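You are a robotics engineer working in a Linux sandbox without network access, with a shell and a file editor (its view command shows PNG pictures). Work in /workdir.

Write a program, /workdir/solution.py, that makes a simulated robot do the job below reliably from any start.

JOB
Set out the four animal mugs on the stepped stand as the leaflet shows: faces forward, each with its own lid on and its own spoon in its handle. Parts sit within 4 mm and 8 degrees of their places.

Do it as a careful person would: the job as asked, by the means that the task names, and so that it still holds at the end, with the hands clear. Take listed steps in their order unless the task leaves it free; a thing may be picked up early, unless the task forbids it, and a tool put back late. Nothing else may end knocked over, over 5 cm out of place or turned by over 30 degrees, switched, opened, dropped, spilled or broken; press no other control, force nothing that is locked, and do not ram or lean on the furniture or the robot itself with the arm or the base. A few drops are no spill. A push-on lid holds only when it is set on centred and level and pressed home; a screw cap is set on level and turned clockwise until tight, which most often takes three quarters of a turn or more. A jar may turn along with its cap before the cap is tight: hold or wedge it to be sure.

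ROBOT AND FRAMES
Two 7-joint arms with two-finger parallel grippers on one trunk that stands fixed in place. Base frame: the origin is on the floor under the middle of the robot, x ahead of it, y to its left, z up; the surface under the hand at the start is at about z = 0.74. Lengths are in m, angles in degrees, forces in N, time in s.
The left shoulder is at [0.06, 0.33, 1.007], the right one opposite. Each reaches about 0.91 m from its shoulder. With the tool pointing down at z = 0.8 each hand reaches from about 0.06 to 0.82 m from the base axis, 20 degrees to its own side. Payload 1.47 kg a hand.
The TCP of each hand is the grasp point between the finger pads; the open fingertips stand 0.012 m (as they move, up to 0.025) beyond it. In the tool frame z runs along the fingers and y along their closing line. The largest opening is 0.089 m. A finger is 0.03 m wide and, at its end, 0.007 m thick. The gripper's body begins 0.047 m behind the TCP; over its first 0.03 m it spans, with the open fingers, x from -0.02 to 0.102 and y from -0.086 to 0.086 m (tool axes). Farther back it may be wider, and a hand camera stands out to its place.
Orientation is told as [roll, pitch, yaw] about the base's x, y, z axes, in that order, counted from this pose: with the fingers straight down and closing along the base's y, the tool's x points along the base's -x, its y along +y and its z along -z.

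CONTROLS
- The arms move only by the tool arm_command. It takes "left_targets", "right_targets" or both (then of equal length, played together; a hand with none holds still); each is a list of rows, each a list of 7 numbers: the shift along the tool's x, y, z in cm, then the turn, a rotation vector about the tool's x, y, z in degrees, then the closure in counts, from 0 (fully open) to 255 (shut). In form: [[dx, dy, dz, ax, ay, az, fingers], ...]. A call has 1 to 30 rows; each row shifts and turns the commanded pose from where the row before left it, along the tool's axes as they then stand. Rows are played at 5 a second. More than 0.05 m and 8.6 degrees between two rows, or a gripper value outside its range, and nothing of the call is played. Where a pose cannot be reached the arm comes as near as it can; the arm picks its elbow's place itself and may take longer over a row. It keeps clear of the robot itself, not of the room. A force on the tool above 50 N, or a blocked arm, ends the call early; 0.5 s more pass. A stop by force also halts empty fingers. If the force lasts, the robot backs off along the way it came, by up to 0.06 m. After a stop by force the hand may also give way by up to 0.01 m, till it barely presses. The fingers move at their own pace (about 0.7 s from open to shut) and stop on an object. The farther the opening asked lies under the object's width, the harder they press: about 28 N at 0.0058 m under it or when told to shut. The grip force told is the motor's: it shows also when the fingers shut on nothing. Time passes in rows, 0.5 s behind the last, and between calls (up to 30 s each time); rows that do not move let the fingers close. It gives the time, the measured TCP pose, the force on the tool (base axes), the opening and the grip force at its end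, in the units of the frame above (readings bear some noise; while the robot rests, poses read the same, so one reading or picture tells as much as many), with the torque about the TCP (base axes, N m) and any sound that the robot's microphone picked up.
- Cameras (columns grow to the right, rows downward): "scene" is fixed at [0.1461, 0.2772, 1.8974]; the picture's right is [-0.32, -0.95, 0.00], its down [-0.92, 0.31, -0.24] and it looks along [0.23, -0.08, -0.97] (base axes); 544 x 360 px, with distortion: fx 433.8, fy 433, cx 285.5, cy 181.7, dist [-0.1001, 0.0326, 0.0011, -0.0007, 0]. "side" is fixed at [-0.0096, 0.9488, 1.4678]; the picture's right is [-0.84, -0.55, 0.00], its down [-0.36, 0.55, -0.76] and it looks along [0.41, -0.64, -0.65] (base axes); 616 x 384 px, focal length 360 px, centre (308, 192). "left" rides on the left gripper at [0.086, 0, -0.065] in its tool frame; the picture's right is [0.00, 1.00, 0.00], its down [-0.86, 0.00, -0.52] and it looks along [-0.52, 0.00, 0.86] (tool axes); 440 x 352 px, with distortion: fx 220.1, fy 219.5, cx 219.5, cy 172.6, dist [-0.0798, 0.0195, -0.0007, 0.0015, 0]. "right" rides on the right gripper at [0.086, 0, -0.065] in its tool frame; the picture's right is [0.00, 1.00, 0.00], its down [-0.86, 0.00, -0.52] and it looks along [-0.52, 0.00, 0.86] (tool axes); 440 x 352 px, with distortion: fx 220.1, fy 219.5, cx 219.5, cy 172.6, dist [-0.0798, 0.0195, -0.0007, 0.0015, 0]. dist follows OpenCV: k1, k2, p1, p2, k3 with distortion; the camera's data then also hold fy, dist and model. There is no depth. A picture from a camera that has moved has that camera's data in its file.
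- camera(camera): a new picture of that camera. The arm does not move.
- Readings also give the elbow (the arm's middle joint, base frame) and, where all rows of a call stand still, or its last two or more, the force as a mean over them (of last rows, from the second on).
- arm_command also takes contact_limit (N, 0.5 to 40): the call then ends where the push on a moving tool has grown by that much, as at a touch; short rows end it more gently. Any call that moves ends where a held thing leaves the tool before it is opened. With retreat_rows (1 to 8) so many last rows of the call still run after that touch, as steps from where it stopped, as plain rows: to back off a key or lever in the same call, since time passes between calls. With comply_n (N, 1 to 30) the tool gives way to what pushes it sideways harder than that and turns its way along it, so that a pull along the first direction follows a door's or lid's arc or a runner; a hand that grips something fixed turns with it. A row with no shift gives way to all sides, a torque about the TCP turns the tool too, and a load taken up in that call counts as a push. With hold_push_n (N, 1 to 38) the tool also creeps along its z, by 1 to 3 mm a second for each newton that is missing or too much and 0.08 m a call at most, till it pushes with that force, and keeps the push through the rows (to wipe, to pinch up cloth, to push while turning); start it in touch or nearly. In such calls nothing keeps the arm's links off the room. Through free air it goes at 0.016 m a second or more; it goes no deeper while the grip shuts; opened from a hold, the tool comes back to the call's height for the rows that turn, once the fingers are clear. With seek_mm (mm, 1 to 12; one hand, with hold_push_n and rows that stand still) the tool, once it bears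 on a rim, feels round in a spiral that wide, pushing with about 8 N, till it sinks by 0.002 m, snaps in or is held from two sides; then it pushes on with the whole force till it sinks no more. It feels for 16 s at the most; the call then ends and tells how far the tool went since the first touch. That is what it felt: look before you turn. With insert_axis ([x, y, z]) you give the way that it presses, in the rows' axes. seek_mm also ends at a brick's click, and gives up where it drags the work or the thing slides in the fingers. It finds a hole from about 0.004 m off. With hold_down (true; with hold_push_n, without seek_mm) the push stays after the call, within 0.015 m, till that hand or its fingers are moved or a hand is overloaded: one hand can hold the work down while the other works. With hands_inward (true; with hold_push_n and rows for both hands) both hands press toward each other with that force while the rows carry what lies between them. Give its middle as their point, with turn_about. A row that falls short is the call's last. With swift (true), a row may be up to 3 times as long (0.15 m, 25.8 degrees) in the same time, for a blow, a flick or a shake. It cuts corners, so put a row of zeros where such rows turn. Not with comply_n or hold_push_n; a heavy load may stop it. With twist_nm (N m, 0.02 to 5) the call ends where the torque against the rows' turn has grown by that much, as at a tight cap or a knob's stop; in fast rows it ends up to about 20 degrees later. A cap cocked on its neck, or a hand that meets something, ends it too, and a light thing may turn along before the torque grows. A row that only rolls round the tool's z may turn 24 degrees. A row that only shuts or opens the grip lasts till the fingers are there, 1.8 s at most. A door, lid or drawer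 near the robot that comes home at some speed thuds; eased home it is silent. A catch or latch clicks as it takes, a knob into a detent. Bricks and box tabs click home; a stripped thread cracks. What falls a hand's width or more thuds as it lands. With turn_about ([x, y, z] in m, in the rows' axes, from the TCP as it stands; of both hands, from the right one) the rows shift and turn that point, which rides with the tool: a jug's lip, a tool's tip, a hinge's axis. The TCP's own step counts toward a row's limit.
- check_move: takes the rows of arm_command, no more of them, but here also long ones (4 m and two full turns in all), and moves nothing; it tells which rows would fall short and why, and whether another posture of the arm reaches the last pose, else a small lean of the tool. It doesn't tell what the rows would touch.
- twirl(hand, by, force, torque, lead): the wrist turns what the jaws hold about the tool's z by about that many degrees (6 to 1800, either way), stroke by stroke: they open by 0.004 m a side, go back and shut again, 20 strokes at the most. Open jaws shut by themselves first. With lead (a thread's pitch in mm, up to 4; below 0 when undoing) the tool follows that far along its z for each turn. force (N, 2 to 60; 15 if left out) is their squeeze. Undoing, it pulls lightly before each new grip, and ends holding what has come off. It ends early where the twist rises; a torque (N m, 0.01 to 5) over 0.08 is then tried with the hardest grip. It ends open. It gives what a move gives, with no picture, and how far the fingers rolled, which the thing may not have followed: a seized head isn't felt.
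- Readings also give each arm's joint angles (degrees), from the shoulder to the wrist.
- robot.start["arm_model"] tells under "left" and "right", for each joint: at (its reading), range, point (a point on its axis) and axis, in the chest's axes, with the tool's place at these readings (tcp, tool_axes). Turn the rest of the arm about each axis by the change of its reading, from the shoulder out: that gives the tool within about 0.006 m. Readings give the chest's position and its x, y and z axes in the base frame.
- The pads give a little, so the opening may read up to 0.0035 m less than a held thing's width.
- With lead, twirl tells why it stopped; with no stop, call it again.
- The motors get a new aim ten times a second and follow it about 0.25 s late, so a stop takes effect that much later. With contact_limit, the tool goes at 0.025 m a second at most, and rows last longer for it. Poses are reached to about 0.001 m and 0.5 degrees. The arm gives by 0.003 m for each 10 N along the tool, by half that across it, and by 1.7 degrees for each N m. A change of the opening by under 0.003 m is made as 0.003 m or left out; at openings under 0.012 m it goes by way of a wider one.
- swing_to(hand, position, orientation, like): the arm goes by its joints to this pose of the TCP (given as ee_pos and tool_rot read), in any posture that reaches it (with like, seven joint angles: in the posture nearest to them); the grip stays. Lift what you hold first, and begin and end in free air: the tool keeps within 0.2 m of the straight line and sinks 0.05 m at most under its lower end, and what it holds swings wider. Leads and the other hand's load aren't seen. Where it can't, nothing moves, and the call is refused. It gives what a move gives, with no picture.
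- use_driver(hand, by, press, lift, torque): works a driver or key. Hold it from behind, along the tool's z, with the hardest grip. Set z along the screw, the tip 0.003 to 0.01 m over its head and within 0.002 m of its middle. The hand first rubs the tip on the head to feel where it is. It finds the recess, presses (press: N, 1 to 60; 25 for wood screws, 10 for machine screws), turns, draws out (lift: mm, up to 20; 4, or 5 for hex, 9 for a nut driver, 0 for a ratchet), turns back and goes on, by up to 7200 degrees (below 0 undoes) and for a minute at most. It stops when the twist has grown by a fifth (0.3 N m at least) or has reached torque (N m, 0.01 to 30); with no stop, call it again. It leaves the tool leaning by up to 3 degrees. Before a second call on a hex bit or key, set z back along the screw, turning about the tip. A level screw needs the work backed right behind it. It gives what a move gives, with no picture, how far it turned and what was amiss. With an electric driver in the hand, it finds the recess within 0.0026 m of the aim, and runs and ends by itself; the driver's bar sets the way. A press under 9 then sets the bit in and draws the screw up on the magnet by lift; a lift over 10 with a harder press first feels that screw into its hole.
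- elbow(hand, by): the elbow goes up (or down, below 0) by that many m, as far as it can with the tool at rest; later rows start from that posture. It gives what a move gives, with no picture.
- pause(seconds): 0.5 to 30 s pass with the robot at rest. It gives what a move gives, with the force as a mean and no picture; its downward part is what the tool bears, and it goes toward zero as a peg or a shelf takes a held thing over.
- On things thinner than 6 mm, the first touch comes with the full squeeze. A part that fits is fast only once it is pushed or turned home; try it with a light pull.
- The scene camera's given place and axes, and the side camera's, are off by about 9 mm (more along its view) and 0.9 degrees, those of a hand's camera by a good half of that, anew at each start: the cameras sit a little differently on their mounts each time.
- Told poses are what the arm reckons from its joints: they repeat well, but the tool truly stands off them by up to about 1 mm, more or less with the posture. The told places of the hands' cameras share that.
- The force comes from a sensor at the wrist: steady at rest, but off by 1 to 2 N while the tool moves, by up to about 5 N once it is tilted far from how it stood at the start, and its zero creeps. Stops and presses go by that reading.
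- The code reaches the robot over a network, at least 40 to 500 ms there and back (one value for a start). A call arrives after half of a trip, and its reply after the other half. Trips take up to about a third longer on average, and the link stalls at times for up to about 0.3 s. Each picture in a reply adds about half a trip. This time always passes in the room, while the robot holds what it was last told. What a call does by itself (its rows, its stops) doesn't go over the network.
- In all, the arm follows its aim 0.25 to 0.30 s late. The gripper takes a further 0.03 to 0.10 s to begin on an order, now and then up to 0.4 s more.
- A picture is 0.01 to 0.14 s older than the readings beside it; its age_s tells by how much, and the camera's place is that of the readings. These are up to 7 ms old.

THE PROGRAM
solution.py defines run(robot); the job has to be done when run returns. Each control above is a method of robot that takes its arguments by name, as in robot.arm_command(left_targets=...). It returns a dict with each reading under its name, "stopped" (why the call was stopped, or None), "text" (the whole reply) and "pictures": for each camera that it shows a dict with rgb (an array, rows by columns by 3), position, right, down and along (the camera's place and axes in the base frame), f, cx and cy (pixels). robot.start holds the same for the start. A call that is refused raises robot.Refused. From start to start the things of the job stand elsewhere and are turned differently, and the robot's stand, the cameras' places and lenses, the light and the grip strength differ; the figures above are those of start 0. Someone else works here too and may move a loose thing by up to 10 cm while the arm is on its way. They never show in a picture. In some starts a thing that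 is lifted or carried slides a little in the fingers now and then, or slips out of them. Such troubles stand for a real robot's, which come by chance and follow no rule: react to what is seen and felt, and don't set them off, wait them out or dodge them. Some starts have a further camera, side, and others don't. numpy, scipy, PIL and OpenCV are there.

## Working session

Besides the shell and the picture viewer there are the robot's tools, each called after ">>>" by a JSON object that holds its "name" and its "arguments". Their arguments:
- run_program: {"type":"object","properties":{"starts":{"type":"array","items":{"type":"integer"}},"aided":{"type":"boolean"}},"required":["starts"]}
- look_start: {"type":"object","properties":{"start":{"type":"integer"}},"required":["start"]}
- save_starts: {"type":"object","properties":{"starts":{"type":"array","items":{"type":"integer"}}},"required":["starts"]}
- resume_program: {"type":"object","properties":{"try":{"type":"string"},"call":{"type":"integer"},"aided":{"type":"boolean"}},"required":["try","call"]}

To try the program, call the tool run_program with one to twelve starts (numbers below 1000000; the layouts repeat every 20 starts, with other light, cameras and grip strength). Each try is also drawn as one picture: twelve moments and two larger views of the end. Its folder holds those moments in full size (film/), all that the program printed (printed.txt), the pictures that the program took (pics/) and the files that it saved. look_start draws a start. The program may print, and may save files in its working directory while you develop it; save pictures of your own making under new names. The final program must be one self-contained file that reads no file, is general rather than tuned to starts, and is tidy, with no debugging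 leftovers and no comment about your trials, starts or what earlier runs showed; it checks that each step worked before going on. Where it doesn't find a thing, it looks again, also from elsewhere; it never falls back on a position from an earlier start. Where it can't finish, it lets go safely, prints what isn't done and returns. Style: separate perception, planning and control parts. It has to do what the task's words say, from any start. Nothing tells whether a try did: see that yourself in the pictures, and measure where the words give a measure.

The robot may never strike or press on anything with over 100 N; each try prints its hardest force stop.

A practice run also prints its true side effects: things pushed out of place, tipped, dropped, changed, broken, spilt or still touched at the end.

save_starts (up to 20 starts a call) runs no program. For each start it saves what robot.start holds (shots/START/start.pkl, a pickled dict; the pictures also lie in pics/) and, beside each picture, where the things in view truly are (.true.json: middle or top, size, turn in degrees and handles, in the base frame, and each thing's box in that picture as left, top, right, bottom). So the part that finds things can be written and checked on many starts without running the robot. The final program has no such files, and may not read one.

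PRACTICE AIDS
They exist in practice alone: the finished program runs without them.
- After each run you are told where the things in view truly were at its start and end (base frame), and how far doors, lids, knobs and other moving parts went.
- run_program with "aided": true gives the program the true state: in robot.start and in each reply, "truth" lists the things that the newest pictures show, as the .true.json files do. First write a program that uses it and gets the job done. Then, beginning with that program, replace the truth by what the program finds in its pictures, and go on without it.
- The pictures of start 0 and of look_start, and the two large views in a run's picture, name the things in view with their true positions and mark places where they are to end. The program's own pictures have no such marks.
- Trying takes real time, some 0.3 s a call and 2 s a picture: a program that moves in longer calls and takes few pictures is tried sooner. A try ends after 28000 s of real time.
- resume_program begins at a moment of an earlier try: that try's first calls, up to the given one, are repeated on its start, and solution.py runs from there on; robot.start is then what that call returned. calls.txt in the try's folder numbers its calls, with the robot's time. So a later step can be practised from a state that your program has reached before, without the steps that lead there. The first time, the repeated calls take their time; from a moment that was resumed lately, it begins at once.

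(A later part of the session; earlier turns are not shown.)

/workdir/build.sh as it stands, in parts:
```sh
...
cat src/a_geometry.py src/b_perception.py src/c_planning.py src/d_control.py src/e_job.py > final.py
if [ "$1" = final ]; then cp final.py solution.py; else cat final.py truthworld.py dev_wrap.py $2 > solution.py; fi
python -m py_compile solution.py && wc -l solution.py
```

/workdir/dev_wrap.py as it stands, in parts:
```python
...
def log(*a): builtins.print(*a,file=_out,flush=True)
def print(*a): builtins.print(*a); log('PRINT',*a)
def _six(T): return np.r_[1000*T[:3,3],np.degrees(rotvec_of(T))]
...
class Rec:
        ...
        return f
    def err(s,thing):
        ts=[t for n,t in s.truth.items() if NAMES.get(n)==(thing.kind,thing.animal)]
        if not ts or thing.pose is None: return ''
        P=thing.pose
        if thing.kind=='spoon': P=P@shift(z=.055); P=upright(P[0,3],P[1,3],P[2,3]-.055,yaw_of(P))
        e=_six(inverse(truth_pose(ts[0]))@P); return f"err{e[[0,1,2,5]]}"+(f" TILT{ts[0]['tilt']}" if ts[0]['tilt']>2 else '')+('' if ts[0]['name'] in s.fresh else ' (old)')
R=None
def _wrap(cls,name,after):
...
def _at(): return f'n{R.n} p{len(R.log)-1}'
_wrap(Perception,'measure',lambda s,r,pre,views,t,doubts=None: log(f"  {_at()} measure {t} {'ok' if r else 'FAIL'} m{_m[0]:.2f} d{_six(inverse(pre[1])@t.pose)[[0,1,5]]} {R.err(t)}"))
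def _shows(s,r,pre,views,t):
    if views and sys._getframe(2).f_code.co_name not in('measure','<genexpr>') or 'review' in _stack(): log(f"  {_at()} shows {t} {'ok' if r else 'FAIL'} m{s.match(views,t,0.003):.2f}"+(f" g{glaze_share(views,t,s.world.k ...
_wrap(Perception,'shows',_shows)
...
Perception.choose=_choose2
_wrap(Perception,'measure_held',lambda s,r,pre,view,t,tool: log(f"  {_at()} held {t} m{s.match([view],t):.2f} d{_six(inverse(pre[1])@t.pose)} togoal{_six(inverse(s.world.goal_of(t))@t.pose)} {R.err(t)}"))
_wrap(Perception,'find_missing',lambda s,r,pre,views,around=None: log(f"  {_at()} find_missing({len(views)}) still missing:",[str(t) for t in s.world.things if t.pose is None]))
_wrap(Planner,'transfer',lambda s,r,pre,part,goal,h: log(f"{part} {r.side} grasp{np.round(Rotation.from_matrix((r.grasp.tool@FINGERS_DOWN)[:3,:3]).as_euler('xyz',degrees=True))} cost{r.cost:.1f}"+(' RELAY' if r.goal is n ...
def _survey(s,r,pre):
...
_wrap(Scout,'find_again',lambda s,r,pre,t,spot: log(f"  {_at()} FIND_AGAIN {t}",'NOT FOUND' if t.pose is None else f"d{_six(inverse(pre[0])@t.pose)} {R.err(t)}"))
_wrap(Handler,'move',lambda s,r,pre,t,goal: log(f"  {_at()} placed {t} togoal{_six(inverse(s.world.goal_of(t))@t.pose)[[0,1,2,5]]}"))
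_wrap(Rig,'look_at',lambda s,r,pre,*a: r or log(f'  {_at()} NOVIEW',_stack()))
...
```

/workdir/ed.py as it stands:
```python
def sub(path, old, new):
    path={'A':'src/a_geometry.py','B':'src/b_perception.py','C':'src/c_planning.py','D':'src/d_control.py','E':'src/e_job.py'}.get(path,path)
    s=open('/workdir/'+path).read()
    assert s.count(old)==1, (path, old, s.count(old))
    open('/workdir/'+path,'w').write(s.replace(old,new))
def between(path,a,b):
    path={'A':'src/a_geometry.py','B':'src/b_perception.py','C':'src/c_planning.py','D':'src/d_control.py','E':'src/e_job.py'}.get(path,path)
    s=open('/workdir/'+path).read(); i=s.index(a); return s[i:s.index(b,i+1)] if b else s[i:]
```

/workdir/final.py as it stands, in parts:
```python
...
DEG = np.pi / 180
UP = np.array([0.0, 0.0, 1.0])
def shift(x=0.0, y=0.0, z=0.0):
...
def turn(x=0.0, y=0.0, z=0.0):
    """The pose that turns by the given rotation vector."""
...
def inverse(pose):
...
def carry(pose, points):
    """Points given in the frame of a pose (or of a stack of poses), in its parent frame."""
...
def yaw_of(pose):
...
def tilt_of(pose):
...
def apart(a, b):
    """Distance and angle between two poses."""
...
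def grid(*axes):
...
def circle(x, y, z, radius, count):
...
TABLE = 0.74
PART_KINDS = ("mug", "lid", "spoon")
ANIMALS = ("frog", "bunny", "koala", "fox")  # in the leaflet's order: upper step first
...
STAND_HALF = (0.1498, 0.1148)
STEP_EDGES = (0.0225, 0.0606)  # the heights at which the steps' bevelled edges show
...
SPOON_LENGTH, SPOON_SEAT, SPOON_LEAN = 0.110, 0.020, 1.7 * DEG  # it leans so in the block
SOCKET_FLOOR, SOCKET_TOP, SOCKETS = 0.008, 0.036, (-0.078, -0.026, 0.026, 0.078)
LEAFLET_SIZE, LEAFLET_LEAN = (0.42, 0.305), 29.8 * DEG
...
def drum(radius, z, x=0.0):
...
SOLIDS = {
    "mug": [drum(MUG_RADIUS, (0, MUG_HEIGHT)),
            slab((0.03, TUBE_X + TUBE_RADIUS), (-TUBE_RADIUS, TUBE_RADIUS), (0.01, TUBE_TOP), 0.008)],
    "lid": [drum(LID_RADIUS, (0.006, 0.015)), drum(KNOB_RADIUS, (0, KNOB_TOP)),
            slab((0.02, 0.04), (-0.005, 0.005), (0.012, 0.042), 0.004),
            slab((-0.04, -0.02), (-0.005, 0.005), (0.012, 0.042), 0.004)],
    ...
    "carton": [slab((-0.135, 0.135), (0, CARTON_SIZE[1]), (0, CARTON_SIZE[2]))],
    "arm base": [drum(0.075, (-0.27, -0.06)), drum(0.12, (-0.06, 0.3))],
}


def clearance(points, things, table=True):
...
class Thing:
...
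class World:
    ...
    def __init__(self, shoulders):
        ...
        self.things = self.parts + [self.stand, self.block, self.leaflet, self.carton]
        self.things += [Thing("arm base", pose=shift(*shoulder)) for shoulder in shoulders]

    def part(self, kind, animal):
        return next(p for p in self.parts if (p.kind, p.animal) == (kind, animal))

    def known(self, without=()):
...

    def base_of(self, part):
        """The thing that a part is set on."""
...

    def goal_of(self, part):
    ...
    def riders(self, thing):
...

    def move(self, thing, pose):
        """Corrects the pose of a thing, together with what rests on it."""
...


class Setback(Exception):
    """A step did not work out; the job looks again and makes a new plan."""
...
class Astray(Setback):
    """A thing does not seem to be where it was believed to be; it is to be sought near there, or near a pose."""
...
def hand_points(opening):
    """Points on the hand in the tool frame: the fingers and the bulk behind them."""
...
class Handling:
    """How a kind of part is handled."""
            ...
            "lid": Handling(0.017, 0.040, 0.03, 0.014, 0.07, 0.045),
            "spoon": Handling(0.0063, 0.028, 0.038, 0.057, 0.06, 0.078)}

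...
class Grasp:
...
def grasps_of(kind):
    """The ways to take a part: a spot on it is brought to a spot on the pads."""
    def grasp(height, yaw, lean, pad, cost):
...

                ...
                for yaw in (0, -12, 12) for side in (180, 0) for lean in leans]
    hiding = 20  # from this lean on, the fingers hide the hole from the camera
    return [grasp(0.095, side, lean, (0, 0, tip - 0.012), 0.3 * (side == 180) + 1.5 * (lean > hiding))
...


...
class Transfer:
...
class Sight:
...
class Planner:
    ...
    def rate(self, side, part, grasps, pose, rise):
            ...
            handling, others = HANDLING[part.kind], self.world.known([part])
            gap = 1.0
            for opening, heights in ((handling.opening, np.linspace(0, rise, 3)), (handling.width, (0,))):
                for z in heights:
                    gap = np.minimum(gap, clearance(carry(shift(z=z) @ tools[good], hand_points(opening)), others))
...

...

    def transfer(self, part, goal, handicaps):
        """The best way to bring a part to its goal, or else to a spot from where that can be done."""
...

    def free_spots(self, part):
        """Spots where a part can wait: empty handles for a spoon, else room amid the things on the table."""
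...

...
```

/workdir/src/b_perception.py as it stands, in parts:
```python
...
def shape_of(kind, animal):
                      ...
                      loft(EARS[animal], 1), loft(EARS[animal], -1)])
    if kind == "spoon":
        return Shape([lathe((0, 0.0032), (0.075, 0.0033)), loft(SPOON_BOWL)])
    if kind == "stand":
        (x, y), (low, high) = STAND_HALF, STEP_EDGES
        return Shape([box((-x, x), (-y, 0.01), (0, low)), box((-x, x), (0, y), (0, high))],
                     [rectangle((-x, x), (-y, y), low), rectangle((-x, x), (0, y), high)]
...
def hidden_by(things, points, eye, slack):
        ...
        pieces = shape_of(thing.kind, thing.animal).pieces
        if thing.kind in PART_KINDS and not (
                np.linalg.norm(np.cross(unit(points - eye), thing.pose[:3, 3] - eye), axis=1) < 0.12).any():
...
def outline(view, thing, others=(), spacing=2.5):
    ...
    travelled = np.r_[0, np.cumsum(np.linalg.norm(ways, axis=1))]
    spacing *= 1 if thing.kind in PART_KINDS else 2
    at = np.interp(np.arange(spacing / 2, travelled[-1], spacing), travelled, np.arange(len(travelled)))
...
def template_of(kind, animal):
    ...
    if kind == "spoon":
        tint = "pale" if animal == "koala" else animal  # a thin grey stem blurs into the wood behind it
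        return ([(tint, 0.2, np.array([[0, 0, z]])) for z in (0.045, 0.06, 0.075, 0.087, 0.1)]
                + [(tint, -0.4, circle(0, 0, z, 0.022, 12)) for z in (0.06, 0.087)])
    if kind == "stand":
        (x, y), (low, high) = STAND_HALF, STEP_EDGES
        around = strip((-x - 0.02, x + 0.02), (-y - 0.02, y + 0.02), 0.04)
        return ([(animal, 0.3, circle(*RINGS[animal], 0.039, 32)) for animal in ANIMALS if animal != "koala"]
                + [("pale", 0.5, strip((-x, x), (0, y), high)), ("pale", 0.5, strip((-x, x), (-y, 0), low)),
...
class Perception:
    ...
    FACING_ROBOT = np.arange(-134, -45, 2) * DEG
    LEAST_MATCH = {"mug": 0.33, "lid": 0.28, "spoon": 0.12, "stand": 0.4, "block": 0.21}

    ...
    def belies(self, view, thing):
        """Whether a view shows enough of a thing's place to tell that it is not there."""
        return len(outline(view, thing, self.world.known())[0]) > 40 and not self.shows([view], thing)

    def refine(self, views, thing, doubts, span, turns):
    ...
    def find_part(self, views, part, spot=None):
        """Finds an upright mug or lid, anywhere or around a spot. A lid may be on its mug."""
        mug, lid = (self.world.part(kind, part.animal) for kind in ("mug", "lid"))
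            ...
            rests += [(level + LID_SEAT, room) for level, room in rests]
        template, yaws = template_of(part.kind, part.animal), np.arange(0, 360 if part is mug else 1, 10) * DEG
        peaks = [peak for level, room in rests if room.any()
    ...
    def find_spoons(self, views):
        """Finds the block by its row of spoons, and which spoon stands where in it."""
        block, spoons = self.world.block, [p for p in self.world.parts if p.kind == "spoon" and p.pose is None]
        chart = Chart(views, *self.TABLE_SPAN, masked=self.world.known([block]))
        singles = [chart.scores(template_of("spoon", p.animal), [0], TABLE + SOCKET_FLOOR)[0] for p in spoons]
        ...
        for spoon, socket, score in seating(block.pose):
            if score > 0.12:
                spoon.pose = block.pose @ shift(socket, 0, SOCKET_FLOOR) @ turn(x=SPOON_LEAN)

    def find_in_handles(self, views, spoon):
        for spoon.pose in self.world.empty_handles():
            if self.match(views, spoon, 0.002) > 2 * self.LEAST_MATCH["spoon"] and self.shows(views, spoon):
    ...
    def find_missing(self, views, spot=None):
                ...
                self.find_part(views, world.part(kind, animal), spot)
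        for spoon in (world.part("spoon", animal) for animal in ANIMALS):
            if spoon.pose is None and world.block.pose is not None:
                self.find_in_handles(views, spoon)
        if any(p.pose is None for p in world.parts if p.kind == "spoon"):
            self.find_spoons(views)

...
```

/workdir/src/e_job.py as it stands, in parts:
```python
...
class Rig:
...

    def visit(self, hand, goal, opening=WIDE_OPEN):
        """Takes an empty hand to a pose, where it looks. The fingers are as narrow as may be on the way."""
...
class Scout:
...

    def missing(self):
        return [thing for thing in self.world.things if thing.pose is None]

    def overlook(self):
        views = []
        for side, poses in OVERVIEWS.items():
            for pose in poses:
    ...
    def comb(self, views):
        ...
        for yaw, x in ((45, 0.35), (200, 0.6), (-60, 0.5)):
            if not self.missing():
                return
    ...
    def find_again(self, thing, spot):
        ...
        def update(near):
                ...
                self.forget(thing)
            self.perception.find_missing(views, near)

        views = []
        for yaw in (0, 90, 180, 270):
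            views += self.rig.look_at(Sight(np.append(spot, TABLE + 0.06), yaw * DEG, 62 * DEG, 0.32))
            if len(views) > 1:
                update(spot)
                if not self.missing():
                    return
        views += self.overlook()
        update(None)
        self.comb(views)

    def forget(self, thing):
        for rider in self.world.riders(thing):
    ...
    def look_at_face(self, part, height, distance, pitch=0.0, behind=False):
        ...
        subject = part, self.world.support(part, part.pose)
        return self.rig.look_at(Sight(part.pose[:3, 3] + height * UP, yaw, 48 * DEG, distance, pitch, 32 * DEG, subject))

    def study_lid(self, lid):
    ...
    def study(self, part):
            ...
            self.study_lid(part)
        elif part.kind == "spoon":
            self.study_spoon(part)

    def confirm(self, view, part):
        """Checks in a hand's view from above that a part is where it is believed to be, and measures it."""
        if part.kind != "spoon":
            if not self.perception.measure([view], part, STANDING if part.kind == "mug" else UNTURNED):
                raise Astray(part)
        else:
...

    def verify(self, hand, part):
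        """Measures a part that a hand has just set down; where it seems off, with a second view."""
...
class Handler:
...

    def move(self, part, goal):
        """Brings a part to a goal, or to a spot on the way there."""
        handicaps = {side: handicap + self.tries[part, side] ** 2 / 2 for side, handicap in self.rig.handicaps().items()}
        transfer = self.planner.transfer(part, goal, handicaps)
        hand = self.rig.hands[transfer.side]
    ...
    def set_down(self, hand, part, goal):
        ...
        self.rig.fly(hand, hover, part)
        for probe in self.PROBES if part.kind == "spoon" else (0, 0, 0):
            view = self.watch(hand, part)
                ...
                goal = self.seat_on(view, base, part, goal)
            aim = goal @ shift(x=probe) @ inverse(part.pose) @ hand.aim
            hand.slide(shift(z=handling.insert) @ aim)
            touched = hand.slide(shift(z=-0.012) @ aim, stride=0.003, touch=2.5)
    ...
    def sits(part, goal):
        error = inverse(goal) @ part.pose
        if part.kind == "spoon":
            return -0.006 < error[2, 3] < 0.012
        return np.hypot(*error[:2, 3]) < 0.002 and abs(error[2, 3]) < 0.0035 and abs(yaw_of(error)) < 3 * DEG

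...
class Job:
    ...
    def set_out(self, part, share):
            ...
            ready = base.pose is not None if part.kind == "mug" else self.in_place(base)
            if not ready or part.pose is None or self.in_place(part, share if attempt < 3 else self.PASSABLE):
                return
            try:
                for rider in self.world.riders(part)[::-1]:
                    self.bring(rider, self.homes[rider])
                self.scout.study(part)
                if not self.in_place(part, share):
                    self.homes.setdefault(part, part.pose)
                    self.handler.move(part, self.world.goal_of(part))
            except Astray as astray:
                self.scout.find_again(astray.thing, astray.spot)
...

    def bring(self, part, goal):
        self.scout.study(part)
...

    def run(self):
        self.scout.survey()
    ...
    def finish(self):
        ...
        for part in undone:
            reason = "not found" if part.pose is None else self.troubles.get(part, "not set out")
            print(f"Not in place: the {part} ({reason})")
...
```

```bash
cd /workdir && cp -r src old/src_v3 && python - <<'EOF'
from ed import *
# ---- geometry
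sub('A','''SOCKET_FLOOR, SOCKET_TOP, SOCKETS =''','''LAID = shift(0, -SPOON_LENGTH / 2, 0.0035) @ turn(x=-90 * DEG)  # a spoon, in the frame that it has while it lies
SOCKET_FLOOR, SOCKET_TOP, SOCKETS =''')
sub('A','''    "arm base": [drum(0.075, (-0.27, -0.06)), drum(0.12, (-0.06, 0.3))],
}
''','''    "arm base": [drum(0.075, (-0.27, -0.06)), drum(0.12, (-0.06, 0.3))],
}
SOLIDS["lying spoon"] = [(LAID @ frame, half, rounding) for frame, half, rounding in SOLIDS["spoon"]]
''')
sub('A','''        self.things += [Thing("arm base"''','''        self.things += [Thing("lying spoon", animal) for animal in ANIMALS]  # stands in for a spoon that has fallen
        self.things += [Thing("arm base"''')
sub('A','''        return next(p for p in self.parts if (p.kind, p.animal) == (kind, animal))''','''        return next(t for t in self.things if (t.kind, t.animal) == (kind, animal))''')
sub('A','''    def base_of(self, part):''','''    def missing(self):
        """The things whose place is unknown. A spoon's is known if it stands or lies somewhere."""
        spoons = {t.animal for t in self.known() if "spoon" in t.kind}
        return [t for t in self.things if t.pose is None and not ("spoon" in t.kind and t.animal in spoons)]

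    def base_of(self, part):''')
sub('A','''    def move(self, thing, pose):''','''    def empty_sockets(self):
        """The poses that a spoon would have in the block's sockets that hold none."""
        seats = [self.block.pose @ shift(x, 0, SOCKET_FLOOR) for x in SOCKETS if self.block.pose is not None]
        return [seat for seat in seats if all(apart(seat, spoon.pose)[0] > 0.02 for spoon in self.riders(self.block))]

    def move(self, thing, pose):''')
# ---- perception
sub('B','''    if kind == "stand":
        (x, y), (low, high) = STAND_HALF, STEP_EDGES
        return Shape(''','''    if kind == "lying spoon":
        return Shape([Piece(carry(LAID, piece.points)) for piece in shape_of("spoon", animal).pieces])
    if kind == "stand":
        (x, y), (low, high) = STAND_HALF, STEP_EDGES
        return Shape(''')
sub('B','spacing *= 1 if thing.kind in PART_KINDS else 2','spacing *= 1 if thing.animal else 2')
sub('B','if thing.kind in PART_KINDS and not (','if thing.animal and not (')
sub('B','''    if kind == "spoon":
        tint = "pale" if animal == "koala" else animal  # a thin grey stem blurs into the wood behind it
        return (''','''    tint = "pale" if animal == "koala" else animal  # a thin grey stem blurs into the wood behind it
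    if kind == "lying spoon":
        return [(tint, 0.7, strip((0, 0), (-0.05, 0.02), 0.004)), (tint, 0.6, disc(0, 0.036, 0.004, 0.009)),
                (tint, -0.9, grid((-0.014, 0.014), np.arange(-0.05, 0.02, 0.008), [0.004])),
                (tint, -0.6, circle(0, 0.036, 0.004, 0.026, 16))]
    if kind == "spoon":
        return (''')
sub('B','''"spoon": 0.12, "stand"''','''"spoon": 0.12, "lying spoon": 0.25, "stand"''')
sub('B','''        return len(outline(view, thing, self.world.known())[0]) > 40 and not self.shows([view], thing)
''','''        return len(outline(view, thing, self.world.known())[0]) > 40 and self.match([view], thing, 0.003) < 0.16
''')
sub('B','''        if part.kind == "spoon":
            fit([view], {part: HELD_EDGE_ON}, others, reaches=(4, 3, 2, 1.5), pivot=pivot)
''','''        if "spoon" in part.kind:
            doubts = HELD_EDGE_ON if part.kind == "spoon" else HELD
            fit([view], {part: doubts}, others, reaches=(4, 3, 2, 1.5), pivot=pivot)
''')
sub('B','''"""Finds an upright mug or lid, anywhere or around a spot. A lid may be on its mug."""''','''"""Finds an upright mug or lid or a lying spoon, anywhere or around a spot. A lid may be on its mug."""''')
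sub('B','np.arange(0, 360 if part is mug else 1, 10) * DEG','np.arange(0, 1 if part is lid else 360, 10) * DEG')
sub('B','''        block, spoons = self.world.block, [p for p in self.world.parts if p.kind == "spoon" and p.pose is None]
''','''        block, spoons = self.world.block, [t for t in self.world.missing() if t.kind == "spoon"]
''')
sub('B','''            if score > 0.12:
                spoon.pose = block.pose @ shift(socket, 0, SOCKET_FLOOR) @ turn(x=SPOON_LEAN)
''','''            spoon.pose = block.pose @ shift(socket, 0, SOCKET_FLOOR) @ turn(x=SPOON_LEAN)
            if score < 0.12 or not self.shows(views, spoon):
                spoon.pose = None
''')
sub('B','''        for spoon in (world.part("spoon", animal) for animal in ANIMALS):
            if spoon.pose is None and world.block.pose is not None:
                self.find_in_handles(views, spoon)
        if any(p.pose is None for p in world.parts if p.kind == "spoon"):
''','''        for thing in world.missing():
            if thing.kind == "spoon" and world.block.pose is not None:
                self.find_in_handles(views, thing)
        if any(thing.kind == "spoon" for thing in world.missing()):
''')
# ---- planning
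sub('C','''            "spoon": Handling(0.0063, 0.028, 0.038, 0.057, 0.06, 0.078)}''','''            "spoon": Handling(0.0063, 0.028, 0.038, 0.057, 0.06, 0.078),
            "lying spoon": Handling(0.022, 0.036, 0.03, 0.038, 0.07, 0.05)}''')
sub('C','''    hiding = 20 ''','''    if kind == "lying spoon":  # by the edges of its bowl, with the lowest corners of the pads
        return [Grasp(shift(y=0.036) @ g.tool, g.cost / 3) for yaw in (90, 270) for lean in leans + (-45, 45)
                for g in [grasp(0.0038, yaw, lean, (-0.0128 * np.sign(lean), 0, tip - 0.0024), 0)]]
    hiding = 20 ''')
sub('C','''            gap = 1.0
            for opening, heights in ((handling.opening, np.linspace(0, rise, 3)), (handling.width, (0,))):
''','''            gap, lowest = 1.0, 0.005 * (part.kind == "lying spoon")  # the fingers all but touch what it lies on
            for opening, heights in ((handling.opening, np.linspace(lowest, rise, 3)), (handling.width, (lowest,))):
''')
old=between('C','    def transfer(self','    def free_spots')
sub('C',old,'''    def transfer(self, part, goals, handicaps):
        """The best way to bring a part to one of the goals, or else to a spot from where that can be done."""
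        grasps = grasps_of(part.kind)
        own = np.array([g.cost for g in grasps])
        picks = {s: own + self.rate_pick(s, part, grasps, part.pose) for s in self.arms}
        places = {s: np.array([self.rate_place(s, part, grasps, goal) for goal in goals]) for s in self.arms}
        options = [Transfer(s, grasps[np.argmin(costs)], goal, costs.min() + handicaps[s])
                   for s in self.arms for goal, costs in zip(goals, picks[s] + places[s])]
        best = min(options, key=lambda option: option.cost)
        if not np.isfinite(best.cost):
            best = self.relay(part, grasps, picks, {s: own + places[s].min(0) for s in self.arms}) or best
        if not np.isfinite(best.cost):
            raise Setback(f"no way to bring the {part} to its place")
        return best

''')
# ---- job
sub('E','''    def visit(self, hand''','''    def rise(self):
        """Lifts the working hand above all that may have come near it."""
        for hand in self.hands.values():
            if not hand.parked:
                with contextlib.suppress(Setback):
                    hand.slide(self.planner.above(hand.side, hand.aim, 0, TABLE + 0.2 - hand.aim[2, 3]))

    def visit(self, hand''')
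sub('E','''    def missing(self):
        return [thing for thing in self.world.things if thing.pose is None]

''','')
s=open('src/e_job.py').read().replace('self.missing()','self.world.missing()'); open('src/e_job.py','w').write(s)
sub('E','''            self.perception.find_missing(views, near)

        views = []
''','''            self.perception.find_missing(views, near)
            for lost in self.world.missing():
                if lost.kind == "lying spoon" and (thing.kind != "block" or near is None):
                    self.perception.find_part(views, lost, near)

        self.rig.rise()
        views = []
''')
sub('E','''        update(None)
        self.comb(views)
''','''        update(None)
        self.comb(views)
        update(None)
''')
sub('E','''        return self.rig.look_at(Sight(part.pose[:3, 3] + height * UP, yaw, 48 * DEG, distance, pitch, 32 * DEG, subject))
''','''        sight = Sight(part.pose[:3, 3] + height * UP, yaw, 48 * DEG, distance, pitch, 32 * DEG, subject)
        views = self.rig.look_at(sight)
        for view in views:
            self.mind_neighbours(view, part)
        return views

    def mind_neighbours(self, view, part):
        """Checks in a view that the things around a part are where they were."""
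        for thing in self.world.known([part]):
            if (thing.kind in ("mug", "lid", "block") and apart(thing.pose, part.pose)[0] < 0.25
                    and self.perception.belies(view, thing)):
                raise Astray(thing)
''')
sub('E','''            self.study_spoon(part)

    def confirm''','''            self.study_spoon(part)
        elif part.kind == "lying spoon":
            views = self.look_at_face(part, 0, 0.2) + self.look_at_face(part, 0, 0.2, behind=True)
            if not self.perception.measure(views, part):
                raise Astray(part)

    def confirm''')
old=between('E','''        if part.kind != "spoon":
            if not self.perception.measure([view], part, STANDING''','''    def verify''')
sub('E',old,'''        if part.kind != "spoon" and not self.perception.measure(
                [view], part, UNTURNED if part.kind == "lid" else STANDING):
            raise Astray(part)
        self.mind_neighbours(view, part)

''')
sub('E','''        if part.kind == "spoon":
            self.study_spoon(part)
            return
''','''        if part.kind == "lying spoon" and tilt_of(part.pose) > 45 * DEG:
            lying, part = part, self.world.part("spoon", part.animal)
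            part.pose, lying.pose = lying.pose @ LAID, None
        if "spoon" in part.kind:
            self.study(part)
            return
''')
sub('E','''    def move(self, part, goal):
        """Brings a part to a goal, or to a spot on the way there."""
''','''    def move(self, part, goals):
        """Brings a part to one of the goals, or to a spot on the way there."""
''')
sub('E','self.planner.transfer(part, goal, handicaps)','self.planner.transfer(part, goals, handicaps)')
sub('E','''        for probe in self.PROBES if part.kind == "spoon" else (0, 0, 0):''','''        for probe in self.PROBES if "spoon" in part.kind else (0, 0, 0):''')
sub('E','''            aim = goal @ shift(x=probe) @ inverse(part.pose) @ hand.aim
''','''            aim = shift(*(probe * np.cross(hand.aim[:3, 1], UP))) @ goal @ inverse(part.pose) @ hand.aim
''')
sub('E','''                if part.kind == "spoon":
                    part.pose = goal''','''                if "spoon" in part.kind:
                    part.pose = goal''')
sub('E','''        error = inverse(goal) @ part.pose
        if part.kind == "spoon":
            return -0.006 < error[2, 3] < 0.012
''','''        if "spoon" in part.kind:
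            return -0.006 < part.pose[2, 3] - goal[2, 3] < 0.012
        error = inverse(goal) @ part.pose
''')
sub('E','''            if not ready or part.pose is None or self.in_place(part, share if attempt < 3 else self.PASSABLE):
                return
            try:
                for rider in self.world.riders(part)[::-1]:
                    self.bring(rider, self.homes[rider])
                self.scout.study(part)
                if not self.in_place(part, share):
                    self.homes.setdefault(part, part.pose)
                    self.handler.move(part, self.world.goal_of(part))
            except''','''            if not ready or part in self.world.missing() or self.in_place(
                    part, share if attempt < 3 else self.PASSABLE):
                return
            try:
                if part.pose is None:
                    self.put_aside(self.world.part("lying spoon", part.animal))
                    continue
                for rider in self.world.riders(part)[::-1]:
                    self.put_aside(rider)
                self.scout.study(part)
                if not self.in_place(part, share):
                    self.homes.setdefault(part, part.pose)
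                    self.handler.move(part, [self.world.goal_of(part)])
            except''')
old=between('E','    def bring(self','    def run(self)')
sub('E',old,'''    def put_aside(self, part):
        """Returns a lid to where it came from, or stands a spoon in the block."""
        self.scout.study(part)
        if part.kind == "lid":
            goals = [self.homes[part]]
        elif part.kind == "spoon":
            goals = self.world.empty_sockets()
        else:
            self.scout.study(self.world.block)
            goals = [seat @ turn(z=yaw * DEG) @ inverse(LAID)
                     for seat in self.world.empty_sockets()[:2] for yaw in range(0, 360, 30)]
        if not goals:
            raise Setback("the block is nowhere to be seen")
        self.handler.move(part, goals)

''')
sub('E','''        elif part.kind == "lying spoon":
            views = self.look_at_face(part, 0, 0.2) + self.look_at_face(part, 0, 0.2, behind=True)
''','''        elif part.kind in ("lying spoon", "block") and part.pose is not None:
            views = self.look_at_face(part, 0.01, 0.2) + self.look_at_face(part, 0.01, 0.2, behind=True)
''')
sub('E','''reason = "not found" if part.pose is None else''','''reason = "not found" if part in self.world.missing() else''')
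# ---- dev logging
sub('dev_wrap.py',"(' RELAY' if r.goal is not goal else '')","('' if any(r.goal is g for g in goal) else ' RELAY')")
sub('dev_wrap.py',"[str(t) for t in s.world.things if t.pose is None]","[str(t) for t in s.world.missing() if t.kind!='lying spoon']")
sub('dev_wrap.py','''log(f"  {_at()} placed {t} togoal{_six(inverse(s.world.goal_of(t))@t.pose)[[0,1,2,5]]}")''','''log(f"  {_at()} placed {t}"+(f" togoal{_six(inverse(s.world.goal_of(t))@t.pose)[[0,1,2,5]]}" if t.kind in PART_KINDS else ''))''')
sub('dev_wrap.py','''togoal{_six(inverse(s.world.goal_of(t))@t.pose)} {R.err(t)}"))''','''togoal{_six(inverse(s.world.goal_of(t))@t.pose) if t.kind in PART_KINDS else ''} {R.err(t)}"))''')
sub('dev_wrap.py','''    def err(s,thing):
''','''    def err(s,thing):
        if thing.kind=='lying spoon' and thing.pose is not None:
            ts=[t for n,t in s.truth.items() if NAMES.get(n)==('spoon',thing.animal)]
            return f"dc{1000*(carry(thing.pose@LAID,np.array([0,0,.055]))-ts[0]['centre'])} yaw{yaw_of(thing.pose)/DEG:.0f}/{ts[0]['yaw']} tilt{ts[0]['tilt']}" if ts else ''
''')
sub('dev_wrap.py',"def _shows(s,r,pre,views,t):","_wrap(Perception,'belies',lambda s,r,pre,view,t: r and log(f'  {_at()} BELIES {t} FAIL m{s.match([view],t,0.003):.2f} {R.err(t)}'))\ndef _shows(s,r,pre,views,t):")
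sub('dev_wrap.py',"not in('measure','<genexpr>')","not in('measure','<genexpr>','find_spoons')")
EOF
cat > t_x.py <<'EOF'
from pv import *
for g in M.grasps_of('lying spoon'):
    P=M.carry(g.tool,M.hand_points(.022)); print(six(g.tool@M.FINGERS_DOWN).round(0),'lowest %.1f'%(1000*P[:,2].min()),'open %.1f'%(1000*M.carry(g.tool,M.hand_points(.036))[:,2].min()),g.cost)
EOF
OMP_NUM_THREADS=1 python t_x.py | head -9
```

```text
[ 0. 36. 26.  0.  0. 90.] lowest 1.4 open 2.1 0.0
[ 0. 44. 28.  9. -9. 90.] lowest 1.0 open 1.7 0.3333333333333333
[-0. 28. 28. -9.  9. 90.] lowest 1.0 open 1.7 0.3333333333333333
[  0.  39.  30.  19. -19.  89.] lowest 0.7 open 1.4 0.6666666666666666
[ -0.  33.  30. -19.  19.  89.] lowest 0.7 open 1.4 0.6666666666666666
[ -0.  33.  30.  28. -28.  87.] lowest 0.6 open 1.1 1.0
[  0.  39.  30. -28.  28.  87.] lowest 0.6 open 1.1 1.0
[ -0.  29.  29.  35. -35.  85.] lowest -10.1 open -10.1 1.25
[  0.  43.  29. -35.  35.  85.] lowest 0.5 open 1.0 1.25
```

```bash
cd /workdir && ls && cat build.sh && wc -l src/*.py && cat src/a_geometry.py
```

```text
__pycache__
anom.py
build.sh
close.pkl
data.py
dbg.pkl
dev_job1.py
dev_redo.py
dev_wrap.py
dots.npy
ed.py
explore_base.py
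final.py
fing.py
fit_lid.py
fit_mug.py
fit_stand.py
kin.py
logs.py
mount0.npy
mounts.pkl
mounts_ref.pkl
obst.py
odd.py
old
pics
pv.py
runs
shape.json
shape_state.pkl
sheet.py
shots
solution.py
src
start0
t1.py
t_aim.py
t_base.py
t_cal.py
t_close.py
t_det.py
t_dots.py
t_dots2.py
t_lv.py
t_ly.py
t_moved.py
t_nb.py
t_p.py
t_plan.py
t_route.py
t_s0.py
t_shape.py
t_stage.py
t_survey.py
t_tint.py
t_v.py
t_v2.py
t_v3.py
t_v4.py
t_v5.py
t_vis.py
t_x.py
truth.py
truthworld.py
v
vis0.py
#!/bin/bash
cd /workdir
cat src/a_geometry.py src/b_perception.py src/c_planning.py src/d_control.py src/e_job.py > final.py
if [ "$1" = final ]; then cp final.py solution.py; else cat final.py truthworld.py dev_wrap.py $2 > solution.py; fi
python -m py_compile solution.py && wc -l solution.py
  280 src/a_geometry.py
  682 src/b_perception.py
  349 src/c_planning.py
  116 src/d_control.py
  440 src/e_job.py
 1867 total
"""Set out four animal mugs, with their lids and spoons, on the stepped stand.

Parts: geometry (poses, shapes, the display), perception (models fitted to the
hand cameras' pictures), planning (reach, clearance, grasps), control (the
hands) and the job that ties them together. Units are metres and radians.
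"""
import collections
import contextlib
import functools
import itertools
from dataclasses import dataclass, field

import cv2
import numpy as np
from scipy.ndimage import gaussian_filter1d
from scipy.optimize import linear_sum_assignment
from scipy.spatial import ConvexHull
from scipy.spatial.transform import Rotation

# =============================================================================
# Geometry
# =============================================================================

DEG = np.pi / 180
UP = np.array([0.0, 0.0, 1.0])


def shift(x=0.0, y=0.0, z=0.0):
    pose = np.eye(4)
    pose[:3, 3] = x, y, z
    return pose


def turn(x=0.0, y=0.0, z=0.0):
    """The pose that turns by the given rotation vector."""
    pose = np.eye(4)
    pose[:3, :3] = cv2.Rodrigues(np.array([x, y, z], float))[0]
    return pose


def upright(x, y, z, yaw):
    return shift(x, y, z) @ turn(z=yaw)


def nudge(step):
    """The pose of a six-vector: shift, then rotation vector."""
    return shift(*step[:3]) @ turn(*step[3:])


def inverse(pose):
    return np.linalg.inv(pose)


def carry(pose, points):
    """Points given in the frame of a pose (or of a stack of poses), in its parent frame."""
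    return points @ np.swapaxes(pose[..., :3, :3], -1, -2) + (
        pose[..., None, :3, 3] if np.ndim(points) > 1 else pose[..., :3, 3])


def rotvec_of(pose):
    return Rotation.from_matrix(pose[..., :3, :3]).as_rotvec()


def yaw_of(pose):
    return np.arctan2(pose[1, 0] - pose[0, 1], pose[0, 0] + pose[1, 1])


def tilt_of(pose):
    return np.arccos(np.clip(pose[2, 2], -1, 1))


def apart(a, b):
    """Distance and angle between two poses."""
    between = inverse(a) @ b
    return np.linalg.norm(between[:3, 3]), np.linalg.norm(rotvec_of(between))


def blend(a, b, fractions):
    """Poses on the straight way from a to b."""
    axis = rotvec_of(inverse(a) @ b)
    return np.array([shift(*(f * (b - a)[:3, 3])) @ a @ turn(*(f * axis)) for f in fractions])


def wrap(angle):
    return (angle + np.pi) % (2 * np.pi) - np.pi


def unit(vectors):
    return vectors / np.maximum(np.linalg.norm(vectors, axis=-1, keepdims=True), 1e-12)


def grid(*axes):
    return np.stack(np.meshgrid(*axes, indexing="ij"), -1).reshape(-1, len(axes))


def circle(x, y, z, radius, count):
    angles = np.arange(count) * 2 * np.pi / count
    return np.c_[x + radius * np.cos(angles), y + radius * np.sin(angles), np.full(count, z)]


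# A part's frame has its origin under its middle, x to the viewer's right (where
# the handle is) and its face toward -y. The stand's frame is laid out alike.
TABLE = 0.74
PART_KINDS = ("mug", "lid", "spoon")
ANIMALS = ("frog", "bunny", "koala", "fox")  # in the leaflet's order: upper step first
LOW_STEP, HIGH_STEP = 0.024, 0.062
RINGS = {"bunny": (-0.095, 0.060, HIGH_STEP), "frog": (0.060, 0.060, HIGH_STEP),
         "fox": (-0.095, -0.055, LOW_STEP), "koala": (0.060, -0.055, LOW_STEP)}
RING_RADII = (0.036, 0.0425)
STAND_HALF = (0.1498, 0.1148)
STEP_EDGES = (0.0225, 0.0606)  # the heights at which the steps' bevelled edges show
MUG_HEIGHT, MUG_RADIUS, MUG_BORE = 0.072, 0.037, 0.033
TUBE_X, TUBE_TOP, TUBE_RADIUS, TUBE_BORE = 0.064, 0.068, 0.0085, 0.0042
LID_RADIUS, LID_EDGE, LID_SEAT = 0.039, 0.0107, 0.065
KNOB_RADIUS, KNOB_TOP = 0.0085, 0.037
SPOON_LENGTH, SPOON_SEAT, SPOON_LEAN = 0.110, 0.020, 1.7 * DEG  # it leans so in the block
LAID = shift(0, -SPOON_LENGTH / 2, 0.0035) @ turn(x=-90 * DEG)  # a spoon, in the frame that it has while it lies
SOCKET_FLOOR, SOCKET_TOP, SOCKETS = 0.008, 0.036, (-0.078, -0.026, 0.026, 0.078)
LEAFLET_SIZE, LEAFLET_LEAN = (0.42, 0.305), 29.8 * DEG
CARTON_SIZE = (0.26, 0.17, 0.12)
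NEAT = 0.55  # the share of the allowed error up to which a part is left as it is


def slab(x, y, z, rounding=0.0, frame=np.eye(4)):
    """A solid over the given spans whose upright edges are rounded."""
    spans = np.array([x, y, z], float)
    return frame @ shift(*spans.mean(1)), np.diff(spans)[:, 0] / 2, rounding


def drum(radius, z, x=0.0):
    return slab((x - radius, x + radius), (-radius, radius), z, radius)


SOLIDS = {
    "mug": [drum(MUG_RADIUS, (0, MUG_HEIGHT)),
            slab((0.03, TUBE_X + TUBE_RADIUS), (-TUBE_RADIUS, TUBE_RADIUS), (0.01, TUBE_TOP), 0.008)],
    "lid": [drum(LID_RADIUS, (0.006, 0.015)), drum(KNOB_RADIUS, (0, KNOB_TOP)),
            slab((0.02, 0.04), (-0.005, 0.005), (0.012, 0.042), 0.004),
            slab((-0.04, -0.02), (-0.005, 0.005), (0.012, 0.042), 0.004)],
    "spoon": [drum(0.0035, (0, 0.08)), slab((-0.012, 0.012), (-0.004, 0.004), (0.075, SPOON_LENGTH))],
    "stand": [slab((-0.15, 0.15), (-0.115, 0.115), (0, LOW_STEP)),
              slab((-0.15, 0.15), (0, 0.115), (0, HIGH_STEP))],
    "block": [slab((-0.105, 0.105), (-0.028, 0.028), (0, 0.014)),
              slab((-0.09, 0.09), (-0.012, 0.012), (0, SOCKET_TOP), 0.012)],
    "leaflet": [slab((-0.215, 0.215), (-0.005, 0.2), (0, LEAFLET_SIZE[1]), 0, turn(x=-LEAFLET_LEAN))],
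    "carton": [slab((-0.135, 0.135), (0, CARTON_SIZE[1]), (0, CARTON_SIZE[2]))],
    "arm base": [drum(0.075, (-0.27, -0.06)), drum(0.12, (-0.06, 0.3))],
}
SOLIDS["lying spoon"] = [(LAID @ frame, half, rounding) for frame, half, rounding in SOLIDS["spoon"]]


def clearance(points, things, table=True):
    """For each set of points (the last but one axis), its distance from the things and the table."""
    gap = np.minimum(points[..., 2] - TABLE if table else np.ones(points.shape[:-1]), 0.06)
    for thing in things:
        for frame, half, rounding in SOLIDS[thing.kind]:
            pose = thing.pose @ frame
            near = ((points - pose[:3, 3]) ** 2).sum(-1) < (np.linalg.norm(half) + 0.06) ** 2
            over = np.abs((points[near] - pose[:3, 3]) @ pose[:3, :3]) - half
            flat = over[:, :2] + rounding
            flat = np.linalg.norm(np.maximum(flat, 0), axis=1) + np.minimum(flat.max(1), 0) - rounding
            both = np.c_[flat, over[:, 2]]
            gap[near] = np.minimum(gap[near], np.linalg.norm(np.maximum(both, 0), axis=1)
                                   + np.minimum(both.max(1), 0))
    return gap.min(-1)


@dataclass(eq=False)
class Thing:
    kind: str
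    animal: str = None
    pose: np.ndarray = None  # None while its place is unknown

    def __str__(self):
        return f"{self.animal} {self.kind}" if self.animal else self.kind


class World:
    """What is known of the things on the table."""

    def __init__(self, shoulders):
        self.parts = [Thing(kind, animal) for kind in PART_KINDS for animal in ANIMALS]
        self.stand, self.block = Thing("stand"), Thing("block")
        self.leaflet, self.carton = Thing("leaflet"), Thing("carton")
        self.things = self.parts + [self.stand, self.block, self.leaflet, self.carton]
        self.things += [Thing("lying spoon", animal) for animal in ANIMALS]  # stands in for a spoon that has fallen
        self.things += [Thing("arm base", pose=shift(*shoulder)) for shoulder in shoulders]

    def part(self, kind, animal):
        return next(t for t in self.things if (t.kind, t.animal) == (kind, animal))

    def known(self, without=()):
        return [t for t in self.things if t.pose is not None and t not in without]

    def missing(self):
        """The things whose place is unknown. A spoon's is known if it stands or lies somewhere."""
        spoons = {t.animal for t in self.known() if "spoon" in t.kind}
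        return [t for t in self.things if t.pose is None and not ("spoon" in t.kind and t.animal in spoons)]

    def base_of(self, part):
        """The thing that a part is set on."""
        return self.stand if part.kind == "mug" else self.part("mug", part.animal)

    def goal_of(self, part):
        seat = {"mug": RINGS[part.animal], "lid": (0, 0, LID_SEAT), "spoon": (TUBE_X, 0, SPOON_SEAT)}
        return self.base_of(part).pose @ shift(*seat[part.kind])

    def misfit(self, part):
        """How far a part is from its place, as a share of what is allowed; a mug's handle counts too."""
        if part.pose is None or self.base_of(part).pose is None:
            return np.inf
        error = inverse(self.goal_of(part)) @ part.pose
        points = np.array([[0, 0, 0], [TUBE_X * (part.kind == "mug"), 0, 0]])
        return max(np.linalg.norm(carry(error, points) - points, axis=1).max() / 0.004, abs(yaw_of(error)) / (8 * DEG))

    def support(self, part, pose):
        """The thing on or in which a part at a pose rests; None for the table."""
        for thing in self.known([part]):
            if thing.kind in ("mug", "block", "stand") and thing.kind != part.kind and clearance(
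                    pose[None, :3, 3], [thing], table=False) < 0.006:
                return thing
        return None

    def riders(self, thing):
        return [p for p in self.parts if p.pose is not None and self.support(p, p.pose) is thing]

    def empty_handles(self):
        """The poses that a spoon would have in the handles that hold none."""
        return [mug.pose @ shift(TUBE_X, 0, SPOON_SEAT) for mug in self.known()
                if mug.kind == "mug" and all(rider.kind != "spoon" for rider in self.riders(mug))]

    def empty_sockets(self):
        """The poses that a spoon would have in the block's sockets that hold none."""
        seats = [self.block.pose @ shift(x, 0, SOCKET_FLOOR) for x in SOCKETS if self.block.pose is not None]
        return [seat for seat in seats if all(apart(seat, spoon.pose)[0] > 0.02 for spoon in self.riders(self.block))]

    def move(self, thing, pose):
        """Corrects the pose of a thing, together with what rests on it."""
        for rider in self.riders(thing):
            self.move(rider, pose @ inverse(thing.pose) @ rider.pose)
        thing.pose = pose


class Setback(Exception):
    """A step did not work out; the job looks again and makes a new plan."""


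class Refusal(Setback):
    """The robot refused a move, so nothing moved."""


class Astray(Setback):
    """A thing does not seem to be where it was believed to be; it is to be sought near there, or near a pose."""

    def __init__(self, thing, near=None):
        super().__init__(f"the {thing} is not where it was")
        self.thing, self.spot = thing, (thing.pose if near is None else near)[:2, 3]


# The hand. FINGERS_DOWN is the tool's orientation at roll, pitch and yaw zero.
FINGERS_DOWN = np.diag([-1.0, 1.0, -1.0, 1.0])
CAMERA_TILT = 31.1 * DEG
CAMERA_ON_TOOL = shift(0.086, 0, -0.065) @ turn(y=-CAMERA_TILT) @ turn(z=90 * DEG)
WIDE_OPEN = 0.0889


def tip_reach(opening):
    """How far the fingertips stand beyond the TCP; they swing out as they close."""
    return np.sqrt(0.055 ** 2 - (0.035465 - (WIDE_OPEN - opening) / 2) ** 2) - 0.030039


# A finger's cross-section: outward from its pad and along the tool from its tip.
FINGER_OUTLINE = [(0, 0), (0.007, 0), (0, -0.012), (0.008, -0.012), (0, -0.024), (0.011, -0.024), (0, -0.037),
                  (0.014, -0.035), (0.023, -0.043), (0.032, -0.051), (0.042, -0.059), (0.042, -0.075),
                  (0.016, -0.055)]


def finger_points(opening, side, section=FINGER_OUTLINE):
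    return np.array([(x, side * (opening / 2 + y), tip_reach(opening) + z)
                     for y, z in section for x in (-0.015, -0.005, 0.005, 0.015)])
```

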